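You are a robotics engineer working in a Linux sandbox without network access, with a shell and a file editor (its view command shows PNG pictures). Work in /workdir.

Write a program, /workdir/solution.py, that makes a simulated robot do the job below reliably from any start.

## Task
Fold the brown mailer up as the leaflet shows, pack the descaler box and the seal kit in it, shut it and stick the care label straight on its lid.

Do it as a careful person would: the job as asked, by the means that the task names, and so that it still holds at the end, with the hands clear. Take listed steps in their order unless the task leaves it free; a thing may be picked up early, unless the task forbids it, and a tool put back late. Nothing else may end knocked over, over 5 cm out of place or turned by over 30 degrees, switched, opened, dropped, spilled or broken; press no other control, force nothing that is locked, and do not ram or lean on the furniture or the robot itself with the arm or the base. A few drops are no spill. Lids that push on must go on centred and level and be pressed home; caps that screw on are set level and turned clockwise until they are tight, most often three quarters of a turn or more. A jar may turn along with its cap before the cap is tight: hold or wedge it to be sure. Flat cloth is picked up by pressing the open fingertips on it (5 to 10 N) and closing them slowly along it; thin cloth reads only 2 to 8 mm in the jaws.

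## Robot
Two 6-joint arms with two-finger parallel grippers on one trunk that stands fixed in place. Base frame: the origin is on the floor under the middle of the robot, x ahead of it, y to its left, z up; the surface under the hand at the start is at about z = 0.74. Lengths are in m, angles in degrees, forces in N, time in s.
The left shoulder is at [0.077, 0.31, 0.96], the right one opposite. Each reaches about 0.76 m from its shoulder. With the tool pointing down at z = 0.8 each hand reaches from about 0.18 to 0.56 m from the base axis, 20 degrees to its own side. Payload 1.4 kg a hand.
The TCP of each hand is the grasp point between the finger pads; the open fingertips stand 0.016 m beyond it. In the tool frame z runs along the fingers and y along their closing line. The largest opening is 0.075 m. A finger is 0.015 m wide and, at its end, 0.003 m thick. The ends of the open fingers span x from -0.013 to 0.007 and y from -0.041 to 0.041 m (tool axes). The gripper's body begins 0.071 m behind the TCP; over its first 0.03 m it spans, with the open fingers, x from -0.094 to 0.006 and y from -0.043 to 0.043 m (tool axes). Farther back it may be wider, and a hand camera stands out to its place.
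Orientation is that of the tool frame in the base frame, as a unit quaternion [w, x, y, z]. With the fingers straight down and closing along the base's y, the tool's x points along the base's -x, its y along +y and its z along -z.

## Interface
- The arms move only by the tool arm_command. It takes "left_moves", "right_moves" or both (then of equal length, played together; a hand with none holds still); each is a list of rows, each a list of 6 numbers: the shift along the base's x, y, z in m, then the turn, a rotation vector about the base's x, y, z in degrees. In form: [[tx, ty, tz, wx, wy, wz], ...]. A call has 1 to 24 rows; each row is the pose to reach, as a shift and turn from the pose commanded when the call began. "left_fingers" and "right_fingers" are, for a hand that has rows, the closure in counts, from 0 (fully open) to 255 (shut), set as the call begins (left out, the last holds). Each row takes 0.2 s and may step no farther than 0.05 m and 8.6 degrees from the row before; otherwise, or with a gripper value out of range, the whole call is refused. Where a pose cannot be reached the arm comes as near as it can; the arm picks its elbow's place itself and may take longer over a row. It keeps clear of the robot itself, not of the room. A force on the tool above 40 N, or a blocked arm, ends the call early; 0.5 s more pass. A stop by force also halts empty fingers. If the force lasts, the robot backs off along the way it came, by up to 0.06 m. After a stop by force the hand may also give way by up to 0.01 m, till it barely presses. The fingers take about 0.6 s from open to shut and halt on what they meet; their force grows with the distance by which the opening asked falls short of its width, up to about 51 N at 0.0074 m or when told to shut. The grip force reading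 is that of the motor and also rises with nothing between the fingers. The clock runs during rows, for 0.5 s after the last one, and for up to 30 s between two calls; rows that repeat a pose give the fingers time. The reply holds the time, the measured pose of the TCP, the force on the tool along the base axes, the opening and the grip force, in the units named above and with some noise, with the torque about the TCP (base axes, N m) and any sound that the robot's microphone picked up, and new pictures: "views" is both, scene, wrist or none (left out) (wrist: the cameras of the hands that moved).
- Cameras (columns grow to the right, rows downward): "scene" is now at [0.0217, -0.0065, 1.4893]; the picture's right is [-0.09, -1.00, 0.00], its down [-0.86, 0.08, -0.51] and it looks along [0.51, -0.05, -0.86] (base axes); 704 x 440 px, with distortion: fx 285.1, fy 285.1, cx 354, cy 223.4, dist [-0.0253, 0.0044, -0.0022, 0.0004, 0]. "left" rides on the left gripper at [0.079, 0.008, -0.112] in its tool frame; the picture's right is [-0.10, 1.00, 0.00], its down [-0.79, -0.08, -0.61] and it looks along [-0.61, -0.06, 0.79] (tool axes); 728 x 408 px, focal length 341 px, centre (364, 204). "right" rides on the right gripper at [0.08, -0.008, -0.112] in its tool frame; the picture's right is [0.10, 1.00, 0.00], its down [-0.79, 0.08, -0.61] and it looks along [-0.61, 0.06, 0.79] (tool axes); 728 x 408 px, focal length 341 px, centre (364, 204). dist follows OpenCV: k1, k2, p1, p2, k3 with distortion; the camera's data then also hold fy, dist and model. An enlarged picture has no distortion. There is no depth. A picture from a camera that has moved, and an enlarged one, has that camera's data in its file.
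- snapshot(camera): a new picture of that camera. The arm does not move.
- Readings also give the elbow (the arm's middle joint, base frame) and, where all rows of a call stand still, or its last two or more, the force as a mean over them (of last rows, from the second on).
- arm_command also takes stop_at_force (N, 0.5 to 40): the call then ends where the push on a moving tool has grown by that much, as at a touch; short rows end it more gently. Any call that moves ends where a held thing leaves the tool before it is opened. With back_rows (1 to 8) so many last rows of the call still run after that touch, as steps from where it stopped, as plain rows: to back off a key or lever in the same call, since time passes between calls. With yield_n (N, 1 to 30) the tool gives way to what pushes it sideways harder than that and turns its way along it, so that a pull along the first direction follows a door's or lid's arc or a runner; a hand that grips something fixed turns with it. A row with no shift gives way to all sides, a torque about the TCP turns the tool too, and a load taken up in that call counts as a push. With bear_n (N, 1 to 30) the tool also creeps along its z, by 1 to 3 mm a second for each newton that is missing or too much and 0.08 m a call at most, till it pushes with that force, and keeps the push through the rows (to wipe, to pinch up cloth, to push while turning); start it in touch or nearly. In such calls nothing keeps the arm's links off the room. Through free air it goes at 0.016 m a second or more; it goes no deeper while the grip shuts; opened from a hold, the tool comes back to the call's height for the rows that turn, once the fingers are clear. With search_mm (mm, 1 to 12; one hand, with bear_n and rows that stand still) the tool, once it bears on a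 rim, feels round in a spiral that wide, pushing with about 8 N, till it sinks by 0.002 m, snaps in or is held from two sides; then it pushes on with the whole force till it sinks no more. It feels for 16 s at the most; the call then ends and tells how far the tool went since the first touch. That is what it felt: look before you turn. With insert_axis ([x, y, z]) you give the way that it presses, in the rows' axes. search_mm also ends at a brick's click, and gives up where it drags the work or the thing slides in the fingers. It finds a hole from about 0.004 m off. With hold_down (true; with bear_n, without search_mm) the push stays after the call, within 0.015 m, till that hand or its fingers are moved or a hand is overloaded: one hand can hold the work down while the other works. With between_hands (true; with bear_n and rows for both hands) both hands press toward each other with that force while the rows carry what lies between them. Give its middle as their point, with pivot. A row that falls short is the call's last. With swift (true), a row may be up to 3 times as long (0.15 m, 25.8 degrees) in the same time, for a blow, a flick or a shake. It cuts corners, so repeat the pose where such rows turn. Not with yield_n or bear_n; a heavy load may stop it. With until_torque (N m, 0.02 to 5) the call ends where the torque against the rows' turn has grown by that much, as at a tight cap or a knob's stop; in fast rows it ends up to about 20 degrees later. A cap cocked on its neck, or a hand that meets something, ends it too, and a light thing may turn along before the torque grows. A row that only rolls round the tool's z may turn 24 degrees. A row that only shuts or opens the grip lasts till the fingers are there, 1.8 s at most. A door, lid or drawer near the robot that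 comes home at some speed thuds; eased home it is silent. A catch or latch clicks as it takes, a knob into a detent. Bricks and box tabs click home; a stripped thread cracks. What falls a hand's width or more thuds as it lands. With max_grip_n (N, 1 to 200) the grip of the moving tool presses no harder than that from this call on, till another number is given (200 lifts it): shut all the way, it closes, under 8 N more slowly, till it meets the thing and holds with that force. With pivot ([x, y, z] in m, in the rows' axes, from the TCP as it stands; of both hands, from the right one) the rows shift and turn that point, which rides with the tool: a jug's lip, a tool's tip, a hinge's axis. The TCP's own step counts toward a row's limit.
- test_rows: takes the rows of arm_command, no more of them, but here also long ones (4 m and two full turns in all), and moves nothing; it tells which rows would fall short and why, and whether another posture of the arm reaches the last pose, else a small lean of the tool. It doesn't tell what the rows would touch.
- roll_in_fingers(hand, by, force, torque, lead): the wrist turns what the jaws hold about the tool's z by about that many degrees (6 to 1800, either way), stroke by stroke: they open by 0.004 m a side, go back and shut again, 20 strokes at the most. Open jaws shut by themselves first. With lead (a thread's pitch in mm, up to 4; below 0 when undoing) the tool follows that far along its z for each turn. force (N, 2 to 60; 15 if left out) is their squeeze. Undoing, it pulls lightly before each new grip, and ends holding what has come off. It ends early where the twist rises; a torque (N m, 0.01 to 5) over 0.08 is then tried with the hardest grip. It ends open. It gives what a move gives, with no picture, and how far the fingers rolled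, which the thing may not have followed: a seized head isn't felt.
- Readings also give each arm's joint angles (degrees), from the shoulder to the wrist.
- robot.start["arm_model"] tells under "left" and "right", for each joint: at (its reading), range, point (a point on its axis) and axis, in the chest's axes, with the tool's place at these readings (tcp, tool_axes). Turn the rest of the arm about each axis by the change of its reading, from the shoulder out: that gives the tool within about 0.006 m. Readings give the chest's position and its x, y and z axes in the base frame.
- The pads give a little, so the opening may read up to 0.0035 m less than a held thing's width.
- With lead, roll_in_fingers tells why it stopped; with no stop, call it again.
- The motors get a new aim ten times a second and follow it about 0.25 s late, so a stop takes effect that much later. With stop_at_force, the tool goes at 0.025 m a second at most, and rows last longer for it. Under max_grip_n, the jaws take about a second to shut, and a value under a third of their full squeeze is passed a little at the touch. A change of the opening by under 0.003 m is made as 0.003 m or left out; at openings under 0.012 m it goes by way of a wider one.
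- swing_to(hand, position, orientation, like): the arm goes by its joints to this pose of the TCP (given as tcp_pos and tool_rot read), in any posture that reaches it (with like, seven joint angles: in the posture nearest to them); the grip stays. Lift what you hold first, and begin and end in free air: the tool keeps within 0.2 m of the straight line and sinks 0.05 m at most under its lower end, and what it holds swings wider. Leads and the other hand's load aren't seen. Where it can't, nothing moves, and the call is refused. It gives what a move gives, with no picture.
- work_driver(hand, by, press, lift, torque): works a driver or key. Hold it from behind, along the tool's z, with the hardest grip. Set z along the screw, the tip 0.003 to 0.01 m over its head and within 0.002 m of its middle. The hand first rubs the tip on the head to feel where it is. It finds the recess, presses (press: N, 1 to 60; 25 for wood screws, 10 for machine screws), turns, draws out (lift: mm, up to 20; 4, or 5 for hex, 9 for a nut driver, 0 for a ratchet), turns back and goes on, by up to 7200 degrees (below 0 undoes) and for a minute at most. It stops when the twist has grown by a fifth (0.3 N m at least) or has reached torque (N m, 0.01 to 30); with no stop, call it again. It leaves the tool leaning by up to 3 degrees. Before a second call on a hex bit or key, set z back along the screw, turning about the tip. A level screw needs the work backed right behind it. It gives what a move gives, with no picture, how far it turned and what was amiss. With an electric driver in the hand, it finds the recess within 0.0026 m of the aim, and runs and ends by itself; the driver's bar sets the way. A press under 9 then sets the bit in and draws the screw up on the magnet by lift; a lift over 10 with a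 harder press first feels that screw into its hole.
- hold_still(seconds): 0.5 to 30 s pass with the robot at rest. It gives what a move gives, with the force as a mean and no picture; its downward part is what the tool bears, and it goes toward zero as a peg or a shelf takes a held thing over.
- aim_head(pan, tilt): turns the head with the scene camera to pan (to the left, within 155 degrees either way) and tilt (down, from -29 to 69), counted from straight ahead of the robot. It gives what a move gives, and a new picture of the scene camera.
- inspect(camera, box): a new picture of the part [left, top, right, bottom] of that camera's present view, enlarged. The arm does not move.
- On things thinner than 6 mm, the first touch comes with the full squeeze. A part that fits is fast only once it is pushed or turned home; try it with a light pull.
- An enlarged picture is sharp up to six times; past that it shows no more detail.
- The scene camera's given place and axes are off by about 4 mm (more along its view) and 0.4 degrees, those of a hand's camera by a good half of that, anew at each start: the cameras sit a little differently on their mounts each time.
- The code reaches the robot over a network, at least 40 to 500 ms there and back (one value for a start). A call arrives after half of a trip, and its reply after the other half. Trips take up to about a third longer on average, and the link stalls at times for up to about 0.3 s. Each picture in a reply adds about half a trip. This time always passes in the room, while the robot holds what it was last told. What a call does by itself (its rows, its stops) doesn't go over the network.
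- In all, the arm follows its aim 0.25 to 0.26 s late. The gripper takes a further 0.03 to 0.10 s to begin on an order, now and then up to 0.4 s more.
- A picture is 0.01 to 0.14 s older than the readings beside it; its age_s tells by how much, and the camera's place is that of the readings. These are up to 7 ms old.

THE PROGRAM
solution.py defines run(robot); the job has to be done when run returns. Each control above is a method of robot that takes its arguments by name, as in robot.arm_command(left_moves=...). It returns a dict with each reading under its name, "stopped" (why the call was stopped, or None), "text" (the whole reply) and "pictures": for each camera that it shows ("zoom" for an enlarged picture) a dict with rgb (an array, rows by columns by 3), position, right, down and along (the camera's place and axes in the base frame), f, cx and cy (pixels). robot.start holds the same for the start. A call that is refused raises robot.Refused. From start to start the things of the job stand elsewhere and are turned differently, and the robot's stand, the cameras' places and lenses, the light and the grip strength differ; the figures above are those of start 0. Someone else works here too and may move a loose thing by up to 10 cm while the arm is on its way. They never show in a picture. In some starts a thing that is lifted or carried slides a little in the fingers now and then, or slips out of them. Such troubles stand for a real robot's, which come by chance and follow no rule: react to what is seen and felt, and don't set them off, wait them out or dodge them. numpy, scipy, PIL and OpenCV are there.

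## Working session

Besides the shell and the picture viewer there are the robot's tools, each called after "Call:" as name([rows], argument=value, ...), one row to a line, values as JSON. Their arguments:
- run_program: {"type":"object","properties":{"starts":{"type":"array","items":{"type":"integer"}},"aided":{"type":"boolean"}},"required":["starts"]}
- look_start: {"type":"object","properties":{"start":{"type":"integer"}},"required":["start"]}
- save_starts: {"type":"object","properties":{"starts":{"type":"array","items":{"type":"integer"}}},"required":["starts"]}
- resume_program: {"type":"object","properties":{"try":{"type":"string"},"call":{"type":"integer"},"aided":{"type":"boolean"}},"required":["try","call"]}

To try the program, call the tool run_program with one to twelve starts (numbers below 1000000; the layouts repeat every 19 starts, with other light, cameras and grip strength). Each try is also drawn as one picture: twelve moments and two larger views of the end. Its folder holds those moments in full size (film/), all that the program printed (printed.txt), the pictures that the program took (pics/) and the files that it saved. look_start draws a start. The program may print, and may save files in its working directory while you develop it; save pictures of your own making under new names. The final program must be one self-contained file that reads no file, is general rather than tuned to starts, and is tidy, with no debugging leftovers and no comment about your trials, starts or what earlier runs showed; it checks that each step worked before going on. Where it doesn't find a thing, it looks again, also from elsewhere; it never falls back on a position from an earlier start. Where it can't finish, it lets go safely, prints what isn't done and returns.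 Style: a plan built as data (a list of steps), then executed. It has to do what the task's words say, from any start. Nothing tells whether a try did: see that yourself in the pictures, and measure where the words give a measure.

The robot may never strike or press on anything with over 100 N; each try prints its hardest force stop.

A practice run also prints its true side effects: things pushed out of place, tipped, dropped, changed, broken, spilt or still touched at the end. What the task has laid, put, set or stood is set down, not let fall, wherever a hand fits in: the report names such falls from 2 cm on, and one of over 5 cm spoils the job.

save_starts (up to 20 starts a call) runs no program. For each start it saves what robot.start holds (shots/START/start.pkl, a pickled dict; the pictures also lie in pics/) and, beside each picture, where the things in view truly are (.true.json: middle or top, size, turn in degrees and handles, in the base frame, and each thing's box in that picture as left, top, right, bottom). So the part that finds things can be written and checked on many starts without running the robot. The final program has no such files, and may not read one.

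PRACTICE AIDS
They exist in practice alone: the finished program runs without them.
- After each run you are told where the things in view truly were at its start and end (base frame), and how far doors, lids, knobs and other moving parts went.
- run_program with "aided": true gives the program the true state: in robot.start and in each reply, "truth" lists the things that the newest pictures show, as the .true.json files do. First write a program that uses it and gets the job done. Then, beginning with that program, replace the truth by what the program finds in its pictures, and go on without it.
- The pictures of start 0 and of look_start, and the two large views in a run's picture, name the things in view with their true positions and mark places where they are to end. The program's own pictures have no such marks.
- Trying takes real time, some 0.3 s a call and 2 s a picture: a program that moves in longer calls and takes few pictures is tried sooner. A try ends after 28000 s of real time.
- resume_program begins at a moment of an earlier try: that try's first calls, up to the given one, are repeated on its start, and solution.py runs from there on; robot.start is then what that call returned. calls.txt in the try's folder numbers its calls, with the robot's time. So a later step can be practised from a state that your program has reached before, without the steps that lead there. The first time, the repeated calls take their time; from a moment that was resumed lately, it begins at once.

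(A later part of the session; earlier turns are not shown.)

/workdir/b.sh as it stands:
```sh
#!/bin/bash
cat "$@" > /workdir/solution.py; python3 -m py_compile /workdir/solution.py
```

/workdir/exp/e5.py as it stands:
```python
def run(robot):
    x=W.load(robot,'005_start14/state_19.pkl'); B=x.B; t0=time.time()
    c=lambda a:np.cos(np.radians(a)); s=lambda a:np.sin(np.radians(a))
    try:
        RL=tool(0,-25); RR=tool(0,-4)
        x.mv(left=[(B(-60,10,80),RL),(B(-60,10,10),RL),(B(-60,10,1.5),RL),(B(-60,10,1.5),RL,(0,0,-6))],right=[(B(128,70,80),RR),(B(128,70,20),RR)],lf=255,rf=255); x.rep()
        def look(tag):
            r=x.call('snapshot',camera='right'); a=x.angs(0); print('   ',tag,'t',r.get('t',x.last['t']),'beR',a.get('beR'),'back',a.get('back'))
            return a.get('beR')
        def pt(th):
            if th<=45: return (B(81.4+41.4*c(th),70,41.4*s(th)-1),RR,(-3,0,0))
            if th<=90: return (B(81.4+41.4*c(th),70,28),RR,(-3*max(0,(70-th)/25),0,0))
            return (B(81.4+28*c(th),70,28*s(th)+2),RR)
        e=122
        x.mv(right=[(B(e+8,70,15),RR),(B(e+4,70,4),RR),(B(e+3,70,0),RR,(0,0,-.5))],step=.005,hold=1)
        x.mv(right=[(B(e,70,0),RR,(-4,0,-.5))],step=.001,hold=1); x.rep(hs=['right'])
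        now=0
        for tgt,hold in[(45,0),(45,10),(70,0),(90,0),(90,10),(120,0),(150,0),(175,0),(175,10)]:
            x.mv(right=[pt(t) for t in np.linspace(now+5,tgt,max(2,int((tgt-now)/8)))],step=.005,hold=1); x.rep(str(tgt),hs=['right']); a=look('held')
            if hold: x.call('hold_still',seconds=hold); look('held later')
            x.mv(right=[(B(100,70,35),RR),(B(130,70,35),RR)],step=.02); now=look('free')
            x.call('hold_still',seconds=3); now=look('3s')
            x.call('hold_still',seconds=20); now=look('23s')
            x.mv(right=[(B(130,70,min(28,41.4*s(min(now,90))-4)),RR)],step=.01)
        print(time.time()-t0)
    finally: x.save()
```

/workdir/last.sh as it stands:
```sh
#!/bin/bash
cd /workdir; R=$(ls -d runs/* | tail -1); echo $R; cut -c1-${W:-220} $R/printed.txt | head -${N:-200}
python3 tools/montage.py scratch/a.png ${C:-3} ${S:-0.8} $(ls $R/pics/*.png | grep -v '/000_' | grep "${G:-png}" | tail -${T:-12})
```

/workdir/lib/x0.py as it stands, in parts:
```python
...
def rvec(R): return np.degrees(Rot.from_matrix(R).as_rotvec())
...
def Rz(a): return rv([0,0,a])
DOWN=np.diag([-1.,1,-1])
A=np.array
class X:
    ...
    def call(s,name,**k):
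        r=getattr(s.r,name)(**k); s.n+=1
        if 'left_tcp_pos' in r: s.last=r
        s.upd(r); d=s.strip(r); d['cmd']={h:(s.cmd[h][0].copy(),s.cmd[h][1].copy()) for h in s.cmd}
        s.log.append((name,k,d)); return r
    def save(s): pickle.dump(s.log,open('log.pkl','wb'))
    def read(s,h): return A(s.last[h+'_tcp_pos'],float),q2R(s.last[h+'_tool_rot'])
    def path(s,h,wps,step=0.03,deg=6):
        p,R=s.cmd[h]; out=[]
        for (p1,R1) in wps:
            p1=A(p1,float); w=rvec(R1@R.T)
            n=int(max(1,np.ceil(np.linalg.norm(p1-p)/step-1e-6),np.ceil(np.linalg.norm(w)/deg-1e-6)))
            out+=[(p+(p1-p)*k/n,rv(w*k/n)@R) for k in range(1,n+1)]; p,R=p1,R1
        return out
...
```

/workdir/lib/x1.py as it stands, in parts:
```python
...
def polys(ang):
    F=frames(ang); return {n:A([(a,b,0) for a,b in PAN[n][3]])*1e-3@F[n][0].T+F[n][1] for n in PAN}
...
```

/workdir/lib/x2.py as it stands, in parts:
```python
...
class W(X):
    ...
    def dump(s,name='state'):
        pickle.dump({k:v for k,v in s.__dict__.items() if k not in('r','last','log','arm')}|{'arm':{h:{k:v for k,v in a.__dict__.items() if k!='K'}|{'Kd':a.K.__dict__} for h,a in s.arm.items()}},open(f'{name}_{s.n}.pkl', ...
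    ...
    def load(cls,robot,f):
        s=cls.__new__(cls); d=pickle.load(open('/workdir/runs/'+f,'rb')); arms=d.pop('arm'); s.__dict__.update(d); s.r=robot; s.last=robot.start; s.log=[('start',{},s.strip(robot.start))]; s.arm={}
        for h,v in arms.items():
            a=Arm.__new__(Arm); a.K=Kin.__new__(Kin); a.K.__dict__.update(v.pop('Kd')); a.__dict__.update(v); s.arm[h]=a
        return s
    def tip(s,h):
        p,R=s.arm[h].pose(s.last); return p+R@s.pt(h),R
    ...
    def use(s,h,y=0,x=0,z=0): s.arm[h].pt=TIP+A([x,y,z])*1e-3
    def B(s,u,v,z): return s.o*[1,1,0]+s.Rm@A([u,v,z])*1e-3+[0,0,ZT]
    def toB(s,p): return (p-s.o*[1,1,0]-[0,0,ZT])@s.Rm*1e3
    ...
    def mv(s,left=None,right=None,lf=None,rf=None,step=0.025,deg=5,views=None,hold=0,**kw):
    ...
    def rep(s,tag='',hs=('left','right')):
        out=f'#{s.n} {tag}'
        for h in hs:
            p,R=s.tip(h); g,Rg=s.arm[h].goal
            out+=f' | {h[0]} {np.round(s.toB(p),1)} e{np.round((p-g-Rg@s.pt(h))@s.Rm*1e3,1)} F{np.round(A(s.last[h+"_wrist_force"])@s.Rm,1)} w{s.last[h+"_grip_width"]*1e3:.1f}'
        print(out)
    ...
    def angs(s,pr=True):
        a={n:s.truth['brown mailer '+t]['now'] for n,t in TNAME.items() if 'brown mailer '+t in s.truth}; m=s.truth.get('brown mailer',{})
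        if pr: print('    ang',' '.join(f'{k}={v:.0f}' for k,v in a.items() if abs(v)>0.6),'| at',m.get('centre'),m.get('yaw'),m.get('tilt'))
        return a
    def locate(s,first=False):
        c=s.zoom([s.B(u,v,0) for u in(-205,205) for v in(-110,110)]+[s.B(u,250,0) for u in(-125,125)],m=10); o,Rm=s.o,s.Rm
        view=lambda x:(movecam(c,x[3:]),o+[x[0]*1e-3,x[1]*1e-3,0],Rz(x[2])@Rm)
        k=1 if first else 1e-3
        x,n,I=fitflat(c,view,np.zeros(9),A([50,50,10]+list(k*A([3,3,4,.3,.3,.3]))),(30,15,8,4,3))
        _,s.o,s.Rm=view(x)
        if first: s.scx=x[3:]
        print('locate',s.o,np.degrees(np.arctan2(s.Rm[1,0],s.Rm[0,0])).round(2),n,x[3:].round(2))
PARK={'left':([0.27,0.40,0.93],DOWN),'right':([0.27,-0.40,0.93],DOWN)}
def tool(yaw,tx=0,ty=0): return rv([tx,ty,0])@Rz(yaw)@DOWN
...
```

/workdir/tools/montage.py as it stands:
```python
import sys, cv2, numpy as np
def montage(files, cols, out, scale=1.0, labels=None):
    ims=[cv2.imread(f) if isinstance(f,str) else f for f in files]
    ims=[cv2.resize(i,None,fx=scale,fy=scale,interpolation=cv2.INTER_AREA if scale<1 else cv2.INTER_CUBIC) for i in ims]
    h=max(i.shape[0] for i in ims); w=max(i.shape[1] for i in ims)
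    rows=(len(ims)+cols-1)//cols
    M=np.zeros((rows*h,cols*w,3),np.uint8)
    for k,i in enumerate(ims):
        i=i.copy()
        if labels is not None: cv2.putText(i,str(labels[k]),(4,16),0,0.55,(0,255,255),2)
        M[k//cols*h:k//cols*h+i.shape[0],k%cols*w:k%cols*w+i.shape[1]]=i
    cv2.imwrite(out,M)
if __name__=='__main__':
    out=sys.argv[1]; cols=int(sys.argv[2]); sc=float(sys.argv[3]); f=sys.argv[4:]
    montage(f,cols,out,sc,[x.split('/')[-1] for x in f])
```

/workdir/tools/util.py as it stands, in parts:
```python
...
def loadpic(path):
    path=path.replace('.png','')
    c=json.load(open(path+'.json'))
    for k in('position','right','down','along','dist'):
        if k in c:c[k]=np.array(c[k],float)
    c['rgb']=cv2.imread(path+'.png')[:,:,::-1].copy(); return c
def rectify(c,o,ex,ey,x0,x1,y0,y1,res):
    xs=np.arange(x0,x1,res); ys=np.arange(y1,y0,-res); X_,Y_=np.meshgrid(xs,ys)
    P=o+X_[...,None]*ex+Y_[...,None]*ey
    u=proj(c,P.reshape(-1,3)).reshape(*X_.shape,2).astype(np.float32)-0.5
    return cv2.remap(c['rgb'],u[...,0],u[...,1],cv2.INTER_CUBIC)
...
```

```bash
cd /workdir
cat > exp/e6.py <<'EOF'
def run(robot):
    x=W.load(robot,'005_start14/state_19.pkl'); B=x.B; t0=time.time()
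    try:
        RL=tool(0,-25); RR=tool(0,0)
        x.mv(left=[(B(-40,0,80),RL),(B(-40,0,10),RL),(B(-40,0,1.5),RL),(B(-40,0,1.5),RL,(0,0,-12))],right=[(B(208,22,80),RR),(B(208,22,20),RR)],lf=255,rf=255,views='wrist'); x.rep()
        x.call('snapshot',camera='right')
        def hz():
            a=x.angs(0); return polys(a)['inR'][1][2]*1e3
        print([k for k in x.angs(0)])
        for f,tilt,Fh,Fz in[(255,-4,3,.5),(255,-4,5,1),(255,-8,5,1),(255,0,5,1),(0,3,3,.5),(0,3,5,1),(0,5,7,1),(255,-4,7,1)]:
            x.use('right',y=0 if f else -37.5)
            RR=tool(0,tilt); e=202.5 if f else 199.6
            x.mv(right=[(B(e+8,22,15),RR),(B(e+4,22,4),RR),(B(e+3,22,0),RR,(0,0,-Fz))],step=.005,hold=1,rf=f); print(f,tilt,Fh,Fz,'h0',round(hz(),2))
            def pr(tag): print('   ',tag,x.toB(x.tip('right')[0]).round(1),(A(x.last['right_wrist_force'])@x.Rm).round(1),round(hz(),2))
            pr('land')
            x.mv(right=[(B(e,22,0),RR,(-Fh,0,-Fz))],step=.001,hold=1); pr('push')
            x.mv(right=[(B(e,22,0),RR,(-Fh,0,0))],step=.001,hold=1); pr('unld')
            for z in(1,2,3,4,6): x.mv(right=[(B(e,22,z),RR,(-Fh,0,0))],step=.001); pr(z)
            x.mv(right=[(B(e+12,22,8),RR),(B(e+12,22,20),RR)]); pr('free')
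            x.mv(right=[(B(190,22,20),RR),(B(190,22,1.5),RR,(0,0,-2)),(B(190,22,15),RR)],step=.01)
        print(time.time()-t0)
    finally: x.save()
EOF
./b.sh lib/x[012].py exp/e6.py
```

```text
(no output)
```

Call:
resume_program(try="005_start14", call=19, aided=true)

```text
start 14: the program ran to its end; ended at 164 s after 83 calls; force stops 0; side effects: cs box is still touched; picture: runs/013_start14/film.png
truly, at the start (base frame, m): brown mailer middle [0.319, -0.082, 0.741], turned -91.0 degrees; descaler box middle [0.352, 0.183, 0.757], turned -109.0 degrees; brown mailer inside top [0.323, -0.082, 0.742], turned -91.0 degrees; seal kit middle [0.433, 0.159, 0.757], turned -104.0 degrees; care label middle [0.389, -0.513, 0.815], turned -55.0 degrees; brown mailer right inner wall middle [0.316, -0.253, 0.741], turned to -0.0 degrees (shut 90.0, open 0.0); brown mailer right wall top middle [0.316, -0.223, 0.741], turned to -0.0 degrees (shut 90.0, open 0.0); brown mailer right outer wall middle [0.317, -0.192, 0.741], turned to -0.0 degrees (shut 90.0, open 0.0); brown mailer right front ear middle [0.244, -0.178, 0.741], turned to -0.0 degrees (shut 90.0, open 0.0); brown mailer right back ear middle [0.39, -0.181, 0.741], turned to 0.0 degrees (shut 90.0, open 0.0); trim ring middle [0.481, 0.39, 0.758], turned -90.0 degrees; trim ring middle [0.481, 0.32, 0.758], turned -90.0 degrees; brown mailer right lid wing middle [0.467, -0.178, 0.741], turned to 0.0 degrees (shut 90.0, open 0.0); brown mailer front wall middle [0.245, -0.08, 0.741], turned to 0.0 degrees (shut 90.0, open 0.0); brown mailer back wall middle [0.394, -0.083, 0.741], turned to -0.0 degrees (shut 90.0, open 0.0); panel dial middle [0.529, 0.39, 0.756],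 turned -90.0 degrees
truly, at the end (base frame, m): brown mailer middle [0.32, -0.081, 0.741], turned -91.0 degrees; descaler box middle [0.352, 0.183, 0.757], turned -109.0 degrees; brown mailer inside top [0.324, -0.081, 0.742], turned -91.0 degrees; seal kit middle [0.433, 0.159, 0.757], turned -104.0 degrees; care label middle [0.389, -0.513, 0.815], turned -55.0 degrees; brown mailer right inner wall middle [0.316, -0.253, 0.741], turned to 0.1 degrees (shut 90.0, open 0.0); brown mailer right wall top middle [0.317, -0.222, 0.741], turned to -0.1 degrees (shut 90.0, open 0.0); brown mailer left outer wall middle [0.322, 0.029, 0.741], turned to 0.0 degrees (shut 90.0, open 0.0); brown mailer right outer wall middle [0.318, -0.191, 0.741], turned to 0.0 degrees (shut 90.0, open 0.0); brown mailer back wall middle [0.395, -0.083, 0.741], turned to 0.0 degrees (shut 90.0, open 0.0); brown mailer left back ear middle [0.395, 0.016, 0.741], turned to 0.0 degrees (shut 90.0, open 0.0); brown mailer front wall middle [0.245, -0.08, 0.741], turned to 0.0 degrees (shut 90.0, open 0.0); brown mailer left front ear middle [0.248, 0.018, 0.741], turned to 0.0 degrees (shut 90.0, open 0.0); brown mailer left wall top middle [0.322, 0.06, 0.741], turned to -0.0 degrees (shut 90.0, open 0.0); brown mailer right back ear middle [0.391, -0.181, 0.741], turned to 0.0 degrees (shut 90.0, open 0.0); brown mailer left inner wall middle [0.323, 0.091, 0.741], turned to -0.0 degrees (shut 90.0, open 0.0)
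truly, parts that move: brown mailer right inner wall turns from 90 (shut) to 0 (open) degrees: -0 at the start, -0 to 2.7 on the way, 0.1 at the end; brown mailer right wall top turns from 90 (shut) to 0 (open) degrees: -0 at the start, -0.1 to 2.5 on the way, -0.1 at the end; brown mailer right outer wall turns from 90 (shut) to 0 (open) degrees: -0 at the start, -0 to 2.2 on the way, 0 at the end; brown mailer right front ear turns from 90 (shut) to 0 (open) degrees: -0 at the start, -0 to -0 on the way, 0 at the end; brown mailer right back ear turns from 90 (shut) to 0 (open) degrees: 0 at the start, 0 to 0 on the way, 0 at the end; brown mailer right lid wing turns from 90 (shut) to 0 (open) degrees: 0 at the start, 0 to 0 on the way, 0 at the end; brown mailer front wall turns from 90 (shut) to 0 (open) degrees: 0 at the start, 0 to 0 on the way, 0 at the end; brown mailer back wall turns from 90 (shut) to 0 (open) degrees: -0 at the start, -0 to -0 on the way, 0 at the end
 0.41
    3 [199.8  20.7   3.3] [ 5.1  0.7 -0.6] 1.22
    4 [199.5  21.3   4.3] [ 4.8  4.3 -2.6] 2.14
    6 [199.7  21.    5.9] [ 4.8  0.6 -0.9] 4.17
    free [214.9  22.3  20.3] [ 0.2 -0.2 -1.2] 3.38
255 0 5 1 h0 -0.01
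    land [207.3  20.3   1.2] [ 0.6 -1.3  3.8] -0.01
    push [199.5  19.8   1.2] [ 5.5 -0.7  3.9] -0.11
    unld [199.6  19.9   1.4] [ 5.  -0.1  3.2] -0.11
    1 [199.5  19.7   2. ] [ 4.5  3.4 -1.1] 0.0
    2 [199.4  20.1   1.9] [ 5.4  1.1 -0.9] 0.1
    3 [199.4  19.6   2.9] [ 4.5 -0.  -0.7] 1.02
    4 [199.3  19.9   3.8] [ 4.3  0.4 -1. ] 1.93
    6 [199.4  19.6   5.7] [ 2.9 -3.8  0.2] 3.87
    free [214.8  21.4  19.9] [-1.1  2.3 -3.4] 2.75
0 3 3 0.5 h0 -0.01
    land [204.2  20.1   1.1] [ 1.1 -0.4  3.5] -0.01
    push [197.8  19.9   1.5] [3.  2.  2.6] -0.01
    unld [197.8  19.8   1.5] [3.3 0.5 2.2] -0.01
    1 [197.9  19.8   1.8] [2.3 0.2 0.3] -0.01
    2 [197.5  20.3   3. ] [ 1.4  4.1 -2.4] 1.03
    3 [197.8  19.8   3.7] [ 2.4  0.  -1.2] 1.86
    4 [197.8  19.9   4.6] [ 2.7  0.4 -0.3] 2.8
    6 [197.6  19.9   6.1] [ 2.4  0.2 -1.3] 4.15
    free [210.9  21.4  20. ] [ 0.1 -0.9 -2.9] 1.86
0 3 5 1 h0 0.0
    land [203.2  20.2   1. ] [ 0.5 -3.3  4.1] 0.0
    push [197.1  20.    1.3] [ 4.4 -0.6  3.1] 0.0
    unld [197.1  20.    1.3] [ 5.3 -0.3  1.4] 0.0
    1 [197.1  19.9   1.7] [ 4.8  0.1 -1.2] 0.0
    2 [196.9  19.9   2.8] [ 4.9  1.5 -1.3] 1.04
    3 [197.   20.    3.3] [ 4.2  0.1 -0.9] 1.66
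    4 [197.   19.7   4.2] [ 5.9 -1.7 -0.1] 2.7
    6 [196.9  20.    5.8] [ 4.8 -1.1 -1.5] 4.16
    free [210.7  23.   21.5] [ 0.3  3.5 -2. ] 2.16
0 5 7 1 h0 0.0
    land [203.1  20.2   1.3] [ 0.8 -0.2  3.1] 0.0
    push [196.4  19.7   1.3] [6.5 0.4 2.7] 0.0
    unld [196.3  19.7   1.5] [ 6.9 -1.2  2. ] 0.0
    1 [196.4  19.8   1.9] [7.1 0.4 0.1] 0.0
    2 [196.   19.6   2.6] [ 6.8 -0.4 -0.2] 1.04
    3 [196.1  19.9   4.1] [ 6.9 -0.2 -2. ] 2.08
    4 [196.2  20.    3.8] [ 6.5 -0.1 -0.2] 2.08
    6 [196.2  20.    7.5] [ 5.2  0.8 -0.9] 5.39
    free [211.8  19.8  21.2] [-0.6 -0.5 -1.3] 2.87
255 -4 7 1 h0 -0.11
    land [206.6  20.1   1.3] [-0.2  0.8  3.8] -0.11
    push [198.8  20.1   1.5] [7.3 0.7 2.6] 0.0
    unld [198.8  20.2   1.5] [7.7 0.7 1.4] 0.0
    1 [198.7  19.9   2. ] [ 6.7 -0.2 -0.8] 0.1
    2 [198.7  20.1   2.6] [ 6.1  0.5 -0.5] 0.71
    3 [198.8  20.    3.7] [ 5.7 -0.5 -0.8] 1.73
    4 [198.4  19.9   5. ] [ 6.  -0.5 -1. ] 3.05
    6 [198.5  19.8   7.2] [ 4.8  0.4 -0.5] 5.28
    free [214.6  19.8  20.2] [-1.3 -0.1 -2.1] 3.07
62.317909479141235
```

```bash
cd /workdir; N=45 ./last.sh
```

```text
runs/013_start14
#21  | l [-41.5  -1.2  -0.8] e[-1.5 -1.2 -2.3] F[-0.2  1.1 15.7] w0.0 | r [206.3  20.4  19.1] e[-1.7 -1.6 -0.9] F[0.5 0.8 0.4] w0.0
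['front', 'back', 'lid', 'tuck', 'feR', 'beR', 'wingR', 'outR', 'topR', 'inR', 'feL', 'beL', 'wingL', 'outL', 'topL', 'inL']
255 -4 3 0.5 h0 0.0
    land [206.2  20.5   1. ] [ 0.  -0.1  3.5] 0.0
    push [200.1  20.4   1.3] [3.  2.3 0.5] 0.0
    unld [200.3  20.3   1.2] [ 3.  -1.2  2.1] 0.0
    1 [200.3  19.9   1.6] [ 2.8 -0.3 -0.2] 0.0
    2 [200.5  20.    2.3] [ 2.4  0.2 -1.6] 0.21
    3 [200.4  20.1   2.5] [ 3.  -0.2 -1.2] 0.41
    4 [200.5  20.1   3.6] [ 3.2  0.6 -0.6] 1.76
    6 [200.4  20.4   5.5] [ 2.6 -0.1 -0.7] 3.81
    free [215.2  21.1  21.3] [-0.6 -0.6 -3.9] 3.19
255 -4 5 1 h0 -0.01
    land [206.7  20.3   1.3] [ 0.6 -0.2  4.9] -0.01
    push [201.5  20.4   1. ] [ 5.6 -0.5  3.6] -0.01
    unld [199.7  20.2   1.3] [ 5.3 -0.6  2.7] -0.01
    1 [199.5  19.9   1.8] [ 5.4  2.1 -1. ] 0.1
    2 [199.7  20.4   2.6] [ 4.8  1.9 -1.4] 0.71
    3 [199.6  20.1   3.3] [ 4.  -0.5 -0.9] 1.22
    4 [199.8  20.2   4. ] [ 5.3 -0.8  0. ] 2.04
    6 [199.6  20.8   6.3] [ 4.   3.3 -1.8] 4.28
    free [215.7  22.5  20.3] [-0.1  0.5 -1.1] 3.17
255 -8 5 1 h0 -0.11
    land [206.3  21.2   1.4] [0.5 0.3 4.3] -0.11
    push [199.6  21.    1.2] [ 5.3 -1.1  1.6] 0.0
    unld [199.7  20.9   1.3] [ 5.4 -0.4  1.4] 0.0
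    1 [200.   20.4   2.1] [ 5.1  2.  -1.4] 0.2
    2 [200.   20.5   2.2] [ 4.2 -1.6 -0.8] 0.41
    3 [199.8  20.7   3.3] [ 5.1  0.7 -0.6] 1.22
    4 [199.5  21.3   4.3] [ 4.8  4.3 -2.6] 2.14
    6 [199.7  21.    5.9] [ 4.8  0.6 -0.9] 4.17
    free [214.9  22.3  20.3] [ 0.2 -0.2 -1.2] 3.38
255 0 5 1 h0 -0.01
    land [207.3  20.3   1.2] [ 0.6 -1.3  3.8] -0.01
    push [199.5  19.8   1.2] [ 5.5 -0.7  3.9] -0.11
    unld [199.6  19.9   1.4] [ 5.  -0.1  3.2] -0.11
    1 [199.5  19.7   2. ] [ 4.5  3.4 -1.1] 0.0
    2 [199.4  20.1   1.9] [ 5.4  1.1 -0.9] 0.1
    3 [199.4  19.6   2.9] [ 4.5 -0.  -0.7] 1.02
    4 [199.3  19.9   3.8] [ 4.3  0.4 -1. ] 1.93
    6 [199.4  19.6   5.7] [ 2.9 -3.8  0.2] 3.87
    free [214.8  21.4  19.9] [-1.1  2.3 -3.4] 2.75
0 3 3 0.5 h0 -0.01
    land [204.2  20.1   1.1] [ 1.1 -0.4  3.5] -0.01
    push [197.8  19.9   1.5] [3.  2.  2.6] -0.01
```

```bash
cd /workdir
python3 - <<'EOF'
s=open('/workdir/exp/e5.py').read()
s=s.replace("""        x.mv(right=[(B(e+8,70,15),RR),(B(e+4,70,4),RR),(B(e+3,70,0),RR,(0,0,-.5))],step=.005,hold=1)
        x.mv(right=[(B(e,70,0),RR,(-4,0,-.5))],step=.001,hold=1); x.rep(hs=['right'])
        now=0
""","""        x.call('snapshot',camera='right')
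        x.mv(right=[(B(e+8,70,15),RR),(B(e+4,70,4),RR),(B(e+3,70,0),RR,(0,0,-1))],step=.005,hold=1)
        x.mv(right=[(B(e,70,0),RR,(-5,0,-1)),(B(e,70,0),RR,(-5,0,-1)),(B(e,70,0),RR,(-5,0,0)),(B(e,70,5),RR,(-5,0,0))],step=.001,hold=1); x.rep(hs=['right'])
        now=8
""").replace("r=x.call('snapshot',camera='right'); a=","r=x.last; a=").replace("(-3,0,0))","(-4,0,0))").replace("(-3*max","(-4*max").replace("seconds=20","seconds=12")
s=s.replace("RL=tool(0,-25); RR","RL=tool(0,-30); RR").replace("(0,0,-6)","(0,0,-10)").replace("B(-60,10","B(-70,-10")
open('/workdir/exp/e5.py','w').write(s)
EOF
./b.sh lib/x[012].py exp/e5.py
```

```text
(no output)
```

Call:
resume_program(try="005_start14", call=19, aided=true)

```text
start 14: the program ran to its end; ended at 316 s after 57 calls; force stops 0; side effects: cs box is still touched; picture: runs/014_start14/film.png
truly, at the start (base frame, m): brown mailer middle [0.319, -0.082, 0.741], turned -91.0 degrees; descaler box middle [0.352, 0.183, 0.757], turned -109.0 degrees; brown mailer inside top [0.323, -0.082, 0.742], turned -91.0 degrees; seal kit middle [0.433, 0.159, 0.757], turned -104.0 degrees; care label middle [0.389, -0.513, 0.815], turned -55.0 degrees; brown mailer right inner wall middle [0.316, -0.253, 0.741], turned to -0.0 degrees (shut 90.0, open 0.0); brown mailer right wall top middle [0.316, -0.223, 0.741], turned to -0.0 degrees (shut 90.0, open 0.0); brown mailer right outer wall middle [0.317, -0.192, 0.741], turned to -0.0 degrees (shut 90.0, open 0.0); brown mailer right front ear middle [0.244, -0.178, 0.741], turned to -0.0 degrees (shut 90.0, open 0.0); brown mailer right back ear middle [0.39, -0.181, 0.741], turned to 0.0 degrees (shut 90.0, open 0.0); trim ring middle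 [0.481, 0.39, 0.758], turned -90.0 degrees; trim ring middle [0.481, 0.32, 0.758], turned -90.0 degrees; brown mailer right lid wing middle [0.467, -0.178, 0.741], turned to 0.0 degrees (shut 90.0, open 0.0); brown mailer front wall middle [0.245, -0.08, 0.741], turned to 0.0 degrees (shut 90.0, open 0.0); brown mailer back wall middle [0.394, -0.083, 0.741], turned to -0.0 degrees (shut 90.0, open 0.0); panel dial middle [0.529, 0.39, 0.756], turned -90.0 degrees
truly, at the end (base frame, m): brown mailer middle [0.322, -0.082, 0.741], turned -90.0 degrees; descaler box middle [0.352, 0.183, 0.757], turned -109.0 degrees; brown mailer inside top [0.326, -0.082, 0.742], turned -90.0 degrees; seal kit middle [0.433, 0.159, 0.757], turned -104.0 degrees; brown mailer right back ear middle [0.395, -0.18, 0.741], turned to 0.5 degrees (shut 90.0, open 0.0); brown mailer left outer wall middle [0.321, 0.028, 0.741], turned to 0.0 degrees (shut 90.0, open 0.0); brown mailer left wall top middle [0.321, 0.059, 0.741], turned to -0.0 degrees (shut 90.0, open 0.0); brown mailer right wall top middle [0.322, -0.223, 0.741], turned to -0.0 degrees (shut 90.0, open 0.0); brown mailer right outer wall middle [0.322, -0.192, 0.741], turned to 0.0 degrees (shut 90.0, open 0.0); brown mailer left front ear middle [0.248, 0.016, 0.741], turned to 0.0 degrees (shut 90.0, open 0.0); brown mailer right inner wall middle [0.323, -0.254, 0.741], turned to -0.0 degrees (shut 90.0, open 0.0); brown mailer left back ear middle [0.394, 0.017, 0.741], turned to 0.0 degrees (shut 90.0, open 0.0); brown mailer right lid wing middle [0.471, -0.175, 0.741], turned to 0.1 degrees (shut 90.0, open 0.0); brown mailer left inner wall middle [0.321, 0.09, 0.741], turned to -0.0 degrees (shut 90.0, open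 0.0); brown mailer front wall middle [0.247, -0.082, 0.741], turned to 0.0 degrees (shut 90.0, open 0.0); brown mailer back wall middle [0.397, -0.082, 0.741], turned to 0.0 degrees (shut 90.0, open 0.0)
truly, parts that move: brown mailer right inner wall turns from 90 (shut) to 0 (open) degrees: -0 at the start, -0 to -0 on the way, -0 at the end; brown mailer right wall top turns from 90 (shut) to 0 (open) degrees: -0 at the start, -0 to -0 on the way, -0 at the end; brown mailer right outer wall turns from 90 (shut) to 0 (open) degrees: -0 at the start, -0 to 0.1 on the way, 0 at the end; brown mailer right front ear turns from 90 (shut) to 0 (open) degrees: -0 at the start, -0 to -0 on the way, -0 at the end; brown mailer right back ear turns from 90 (shut) to 0 (open) degrees: 0 at the start, 0 to 6.3 on the way, 0.5 at the end; brown mailer right lid wing turns from 90 (shut) to 0 (open) degrees: 0 at the start, 0 to 0.1 on the way, 0.1 at the end; brown mailer front wall turns from 90 (shut) to 0 (open) degrees: 0 at the start, 0 to 0 on the way, 0 at the end; brown mailer back wall turns from 90 (shut) to 0 (open) degrees: -0 at the start, -0 to -0 on the way, 0 at the end
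#21  | l [-71.1 -11.4   0.2] e[-1.1 -1.4 -1.3] F[-0.8 -1.1 12.4] w0.0 | r [126.1  68.8  17.4] e[-1.9 -1.2 -2.6] F[-0.7 -0.5  0.3] w0.0
#24  | r [118.4  68.6   6.5] e[-3.6 -1.4  1.5] F[ 3.7  1.4 -0.9] w0.0
#25 45 | r [94.3 70.8 28.8] e[-16.3   0.8   0.5] F[-0.3 -0.1 -0.8] w0.0
    held t 66.0 beR 0.3 back 0.0
    free t 67.4 beR 0.3 back 0.0
    3s t 71.0 beR 0.3 back 0.0
    23s t 83.6 beR 0.3 back 0.0
#30 45 | r [92.5 71.6 29.8] e[-18.2   1.6   1.5] F[-0.1  0.2 -1.3] w0.0
    held t 87.9 beR 0.6 back 0.0
    held later t 98.5 beR 0.6 back 0.0
    free t 100.0 beR 0.6 back 0.0
    3s t 103.6 beR 0.6 back 0.0
    23s t 116.2 beR 0.6 back 0.0
#36 70 | r [94.3 68.7 27.8] e[-1.2 -1.3 -0.2] F[ 0.7 -1.3  1. ] w0.0
    held t 121.5 beR 0.5 back 0.0
    free t 122.8 beR 0.5 back 0.0
    3s t 126.4 beR 0.5 back 0.0
    23s t 139.0 beR 0.5 back 0.0
#41 90 | r [79.8 68.8 28. ] e[-1.6 -1.2 -0. ] F[-0.7 -1.5 -0.1] w0.0
    held t 145.5 beR 0.5 back 0.0
    free t 146.7 beR 0.5 back 0.0
    3s t 150.3 beR 0.4 back 0.0
    23s t 162.9 beR 0.4 back 0.0
#46 90 | r [80.2 69.  27.6] e[-1.2 -1.  -0.4] F[ 1.9 -1.7  0.1] w0.0
    held t 169.5 beR 0.8 back 0.0
    held later t 180.1 beR 0.7 back 0.0
    free t 181.3 beR 0.7 back 0.0
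    3s t 185.0 beR 0.7 back 0.0
    23s t 197.6 beR 0.7 back 0.0
#53 120 | r [66.7 70.  25.9] e[-0.7 -0.  -0.4] F[ 0.9 -2.1  0.9] w0.0
    held t 205.3 beR 0.7 back 0.0
    free t 206.9 beR 0.7 back 0.0
    3s t 210.5 beR 0.7 back 0.0
    23s t 223.1 beR 0.7 back 0.0
#59 150 | r [57.  70.1 16.1] e[-0.2  0.1  0.1] F[ 0.6 -1.9  0.3] w0.0
    held t 231.5 beR 0.3 back 0.0
    free t 233.3 beR 0.3 back 0.0
    3s t 236.9 beR 0.3 back 0.0
    23s t 249.5 beR 0.3 back 0.0
#65 175 | r [52.3 69.5  4.8] e[-1.2 -0.5  0.4] F[ 0.2 -0.9  1. ] w0.0
    held t 258.7 beR 0.6 back 0.0
    free t 260.4 beR 0.6 back 0.0
    3s t 264.0 beR 0.6 back 0.0
    23s t 276.6 beR 0.6 back 0.0
#71 175 | r [51.2 70.4  4.7] e[-2.3  0.4  0.3] F[0.4 0.4 0.6] w0.0
    held t 285.8 beR 0.6 back 0.0
    held later t 296.4 beR 0.6 back 0.0
    free t 298.0 beR 0.6 back 0.0
    3s t 301.6 beR 0.6 back 0.0
    23s t 314.2 beR 0.5 back 0.0
115.22752833366394
```

```bash
cd /workdir; cat > scratch/t.py <<'EOF'
import sys; sys.path.insert(0,'/workdir/tools')
from util import *
ims=[]
for s in range(19):
    c=loadpic(f'shots/{s}/pics/000_scene.png')
    im=rectify(c,A([0,0,.74]),A([0,-1.,0]),A([1.,0,0]),-0.6,0.62,0.12,0.80,0.0025)[:,:,::-1].copy()
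    for x in(.2,.3,.4,.5,.6,.7):
        i=int((0.80-x)/.0025); cv2.line(im,(0,i),(12,i),(0,0,255),1); cv2.line(im,(236,i),(244,i),(0,0,255),1)
    ims.append(im)
montage(ims[:12],3,'scratch/m0.png',1,list(range(12))); montage(ims[12:],3,'scratch/m1.png',1,list(range(12,19)))
EOF
python3 scratch/t.py
```

```text
(no output)
```

View /workdir/scratch/m0.png

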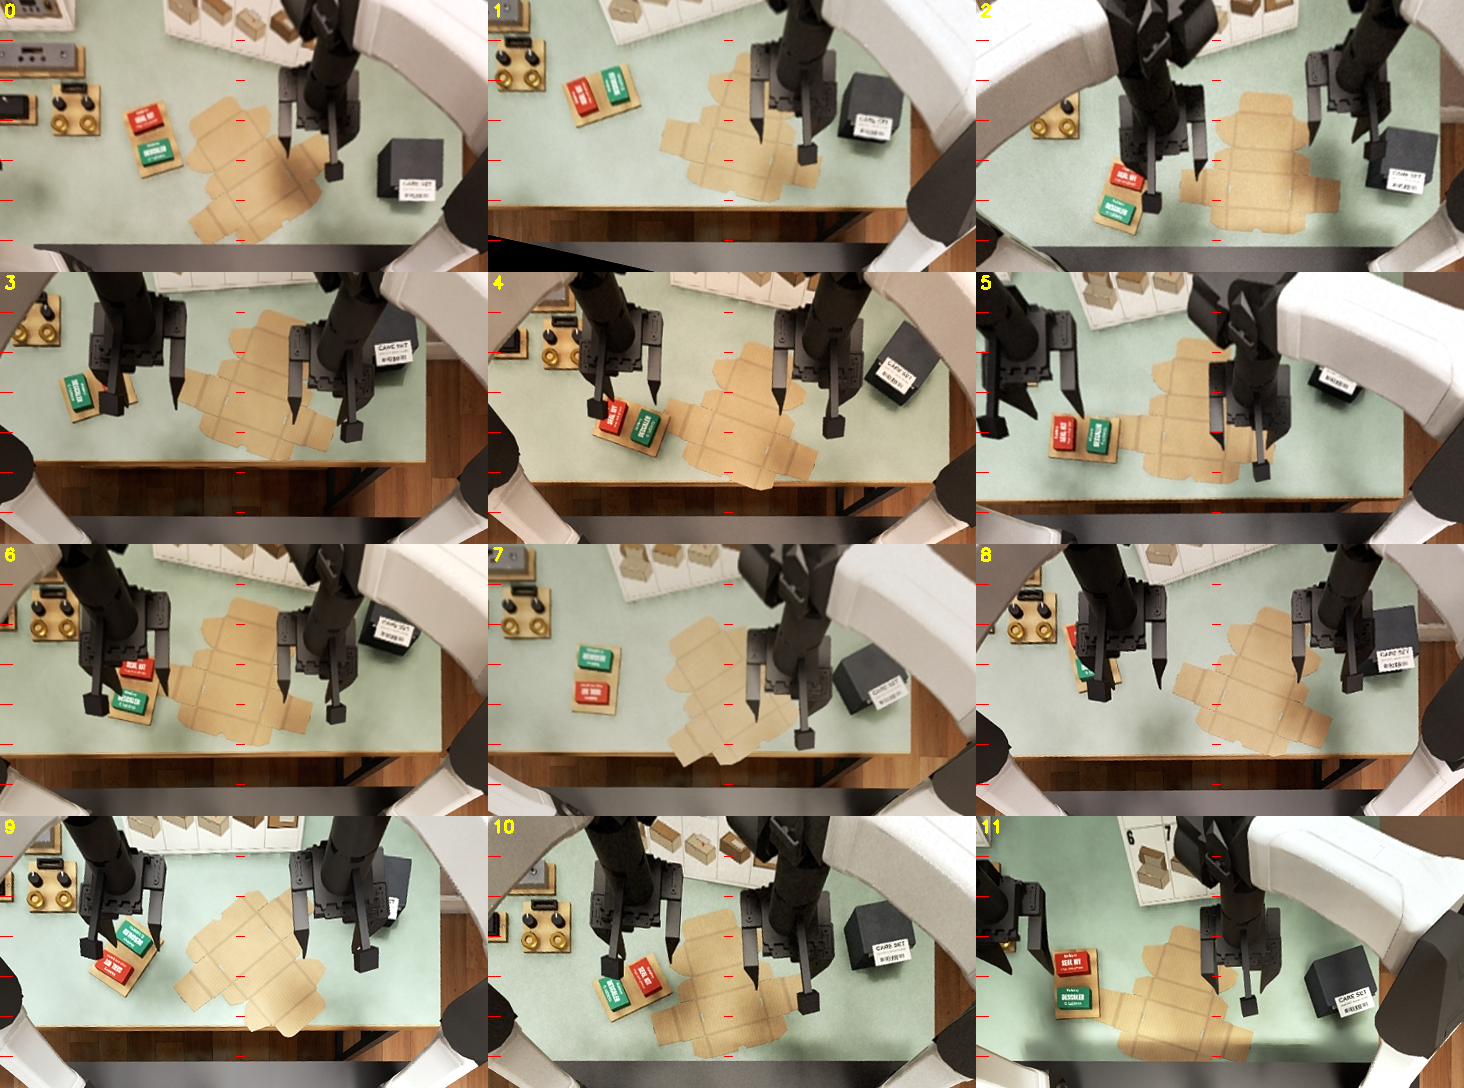

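View /workdir/scratch/m1.png

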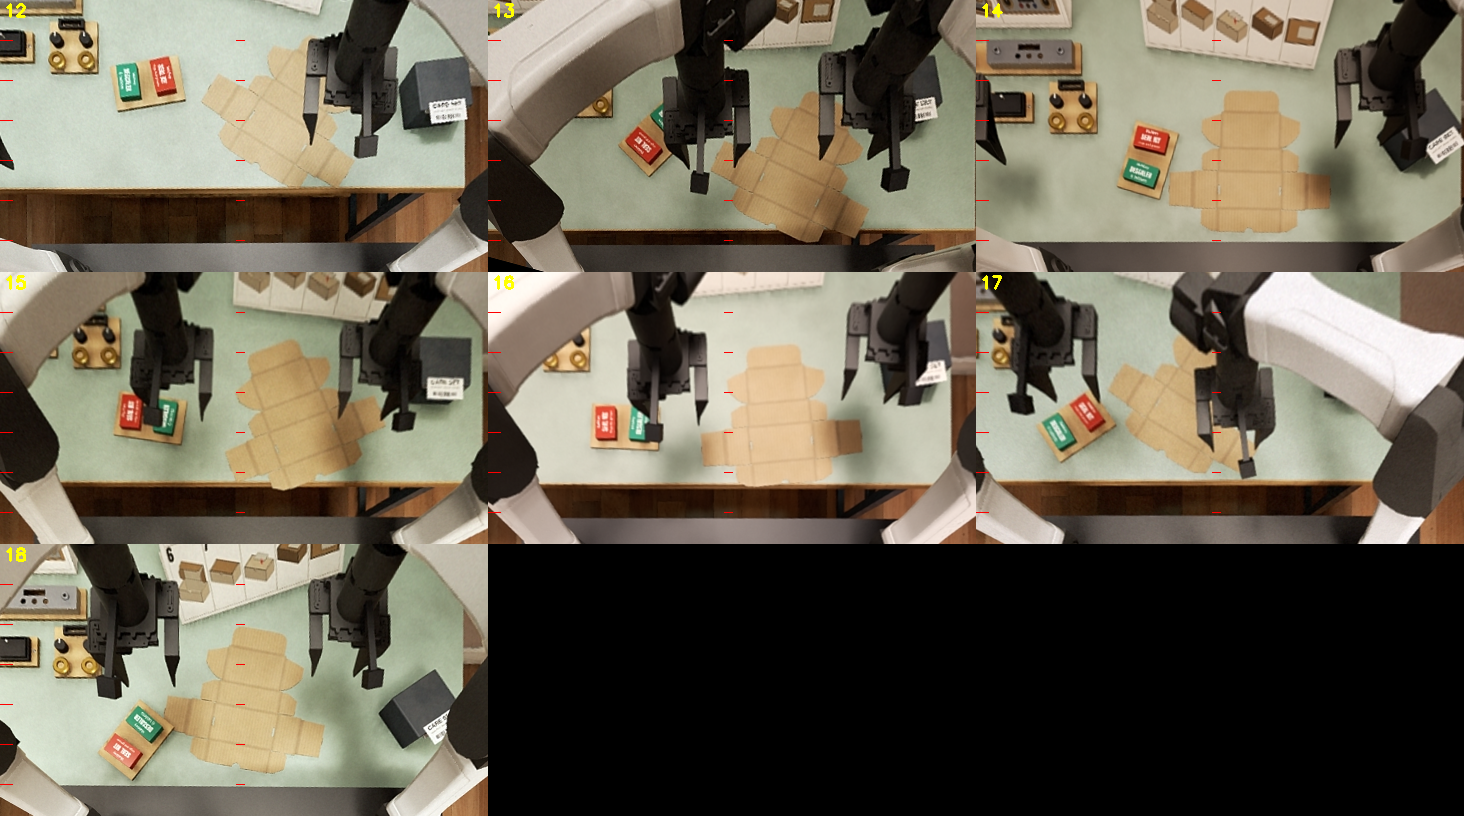

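```bash
cd /workdir
cat > exp/e7.py <<'EOF'
def run(robot):
    x=W.load(robot,'005_start14/state_19.pkl'); B=x.B; t0=time.time()
    try:
        R0=tool(0)
        x.mv(right=[(B(0,0,80),R0),(B(0,0,10),R0)],rf=0,views='wrist')
        x.mv(right=[(B(0,0,1.5),R0),(B(0,0,1.5),R0,(0,0,-8))],step=.003,hold=1); x.rep(hs=['right']); x.angs()
        for p,yaw in[(B(0,30,1.5),0),(B(0,30,1.5),20),(B(20,30,1.5),-15),(A([.37,-.08,.7415]),1)]:
            x.mv(right=[(p,tool(yaw),(0,0,-8))],step=.008,deg=3,hold=1); x.rep(hs=['right']); print(x.tip('right')[0],rvec(x.tip('right')[1]@DOWN.T)); x.angs()
        p=x.tip('right')[0]
        x.mv(right=[(p,None),(p+[0,0,.05],None),PARK['right']]); x.angs()
        m=x.truth['brown mailer']; x.o=A(m['centre']); x.Rm=Rz(m['yaw']); x.locate(); x.dump()
        print(time.time()-t0)
    finally: x.save()
EOF
./b.sh lib/x[012].py exp/e7.py
```

```text
(no output)
```

Call:
resume_program(try="005_start14", call=19, aided=true)

```text
start 14: the program ran to its end; ended at 72 s after 8 calls; force stops 0; side effects: none; picture: runs/015_start14/film.png
truly, at the start (base frame, m): brown mailer middle [0.319, -0.082, 0.741], turned -91.0 degrees; descaler box middle [0.352, 0.183, 0.757], turned -109.0 degrees; brown mailer inside top [0.323, -0.082, 0.742], turned -91.0 degrees; seal kit middle [0.433, 0.159, 0.757], turned -104.0 degrees; care label middle [0.389, -0.513, 0.815], turned -55.0 degrees; brown mailer right inner wall middle [0.316, -0.253, 0.741], turned to -0.0 degrees (shut 90.0, open 0.0); brown mailer right wall top middle [0.316, -0.223, 0.741], turned to -0.0 degrees (shut 90.0, open 0.0); brown mailer right outer wall middle [0.317, -0.192, 0.741], turned to -0.0 degrees (shut 90.0, open 0.0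); brown mailer right front ear middle [0.244, -0.178, 0.741], turned to -0.0 degrees (shut 90.0, open 0.0); brown mailer right back ear middle [0.39, -0.181, 0.741], turned to 0.0 degrees (shut 90.0, open 0.0); trim ring middle [0.481, 0.39, 0.758], turned -90.0 degrees; trim ring middle [0.481, 0.32, 0.758], turned -90.0 degrees; brown mailer right lid wing middle [0.467, -0.178, 0.741], turned to 0.0 degrees (shut 90.0, open 0.0); brown mailer front wall middle [0.245, -0.08, 0.741], turned to 0.0 degrees (shut 90.0, open 0.0); brown mailer back wall middle [0.394, -0.083, 0.741], turned to -0.0 degrees (shut 90.0, open 0.0); panel dial middle [0.529, 0.39, 0.756], turned -90.0 degrees
truly, at the end (base frame, m): brown mailer middle [0.33, -0.088, 0.741], turned -89.0 degrees; descaler box middle [0.352, 0.183, 0.757], turned -109.0 degrees; brown mailer inside top [0.334, -0.088, 0.742], turned -89.0 degrees; seal kit middle [0.433, 0.159, 0.757], turned -104.0 degrees; care label middle [0.389, -0.513, 0.815], turned -55.0 degrees; label feeder middle [0.438, -0.478, 0.777], turned -55.0 degrees; brown mailer right inner wall middle [0.332, -0.26, 0.741], turned to 0.0 degrees (shut 90.0, open 0.0); brown mailer right wall top middle [0.332, -0.229, 0.741], turned to 0.0 degrees (shut 90.0, open 0.0); trim ring middle [0.481, 0.39, 0.758], turned -90.0 degrees; trim ring middle [0.481, 0.32, 0.758], turned -90.0 degrees; brown mailer right outer wall middle [0.331, -0.198, 0.741], turned to -0.0 degrees (shut 90.0, open 0.0); brown mailer right front ear middle [0.258, -0.187, 0.741], turned to 0.0 degrees (shut 90.0, open 0.0); panel dial middle [0.529, 0.39, 0.756], turned -90.0 degrees; panel dial rack middle [0.521, 0.355, 0.749], turned -90.0 degrees; brown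 mailer right back ear middle [0.404, -0.185, 0.741], turned to 0.0 degrees (shut 90.0, open 0.0); care set board middle [0.392, 0.171, 0.744], turned -107.0 degrees
truly, parts that move: brown mailer right inner wall turns from 90 (shut) to 0 (open) degrees: -0 at the start, -0 to -0 on the way, 0 at the end; brown mailer right wall top turns from 90 (shut) to 0 (open) degrees: -0 at the start, -0 to -0 on the way, 0 at the end; brown mailer right outer wall turns from 90 (shut) to 0 (open) degrees: -0 at the start, -0 to 0.2 on the way, -0 at the end; brown mailer right front ear turns from 90 (shut) to 0 (open) degrees: -0 at the start, -0 to -0 on the way, 0 at the end; brown mailer right back ear turns from 90 (shut) to 0 (open) degrees: 0 at the start, 0 to 0 on the way, 0 at the end; brown mailer right lid wing turns from 90 (shut) to 0 (open) degrees: 0 at the start, 0 to 0 on the way, 0 at the end; brown mailer front wall turns from 90 (shut) to 0 (open) degrees: 0 at the start, 0 to 0.1 on the way, 0.1 at the end; brown mailer back wall turns from 90 (shut) to 0 (open) degrees: -0 at the start, -0 to -0 on the way, 0 at the end
#21  | r [-0.5 -1.1  1.6] e[-0.5 -1.1  0.1] F[-0.8 -0.6  9.2] w74.9
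    ang  | at [0.319, -0.082, 0.741] -91.0 0
#22  | r [2.7 4.7 2. ] e[  2.7 -25.3   0.5] F[-0.  -3.1 11.5] w75.0
[ 0.3249 -0.0856  0.742 ] [-0.1818  5.1301  0.6034]
    ang  | at [0.322, -0.083, 0.741] -91.0 0
#23  | r [7.8 9.9 2.3] e[  7.8 -20.1   0.8] F[ 0.1 -2.1  6.7] w74.9
[ 0.33   -0.0908  0.7423] [-0.8828  4.8595 18.5572]
    ang  | at [0.328, -0.086, 0.741] -88.0 0
#24  | r [10.  33.3  3.6] e[-10.    3.3   2.1] F[-4.4  2.5  6.4] w74.8
[ 0.3534 -0.0935  0.7436] [  2.0361  -0.5935 -14.9679]
    ang  | at [0.33, -0.087, 0.741] -90.0 0
#25  | r [ 8.5 36.1  2.9] e[ 12.3 -13.5   1.4] F[ 3.  -1.3  9.5] w74.8
[ 0.3562 -0.092   0.7429] [-1.8003  3.6589  1.0826]
    ang  | at [0.33, -0.088, 0.741] -89.0 0
    ang  | at [0.33, -0.088, 0.741] -89.0 0
locate [ 0.3309 -0.089   0.741 ] -89.21 450 [-0.  0.  0. -0. -0.  0.]
11.366319179534912
```

```bash
cd /workdir; cat > exp/e7.py <<'EOF'
def run(robot):
    x=W.load(robot,'005_start14/state_19.pkl'); B=x.B; t0=time.time()
    try:
        R0=tool(0)
        x.mv(right=[(B(0,20,80),R0),(B(0,20,10),R0)],rf=255,views='wrist')
        for Fz,ff in[(2,0),(4,0),(4,2)]:
            v0=20
            x.mv(right=[(B(0,v0,8),R0),(B(0,v0,2.5),R0),(B(0,v0,2.5),R0,(0,0,-Fz))],step=.003,hold=1); x.rep(f'{Fz} {ff}',hs=['right']); x.angs()
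            for v,sg in[(35,1),(50,1),(65,1),(50,-1),(35,-1),(20,-1),(5,-1)]:
                x.mv(right=[(B(0,v,2.5),R0,(0,ff*sg,-Fz))],step=.005); x.rep(hs=['right']); x.angs()
            p=x.tip('right')[0]
            x.mv(right=[(p,None,(0,0,-2)),(p+[0,0,.02],None)])
        print(time.time()-t0)
    finally: x.save()
EOF
./b.sh lib/x[012].py exp/e7.py
```

```text
(no output)
```

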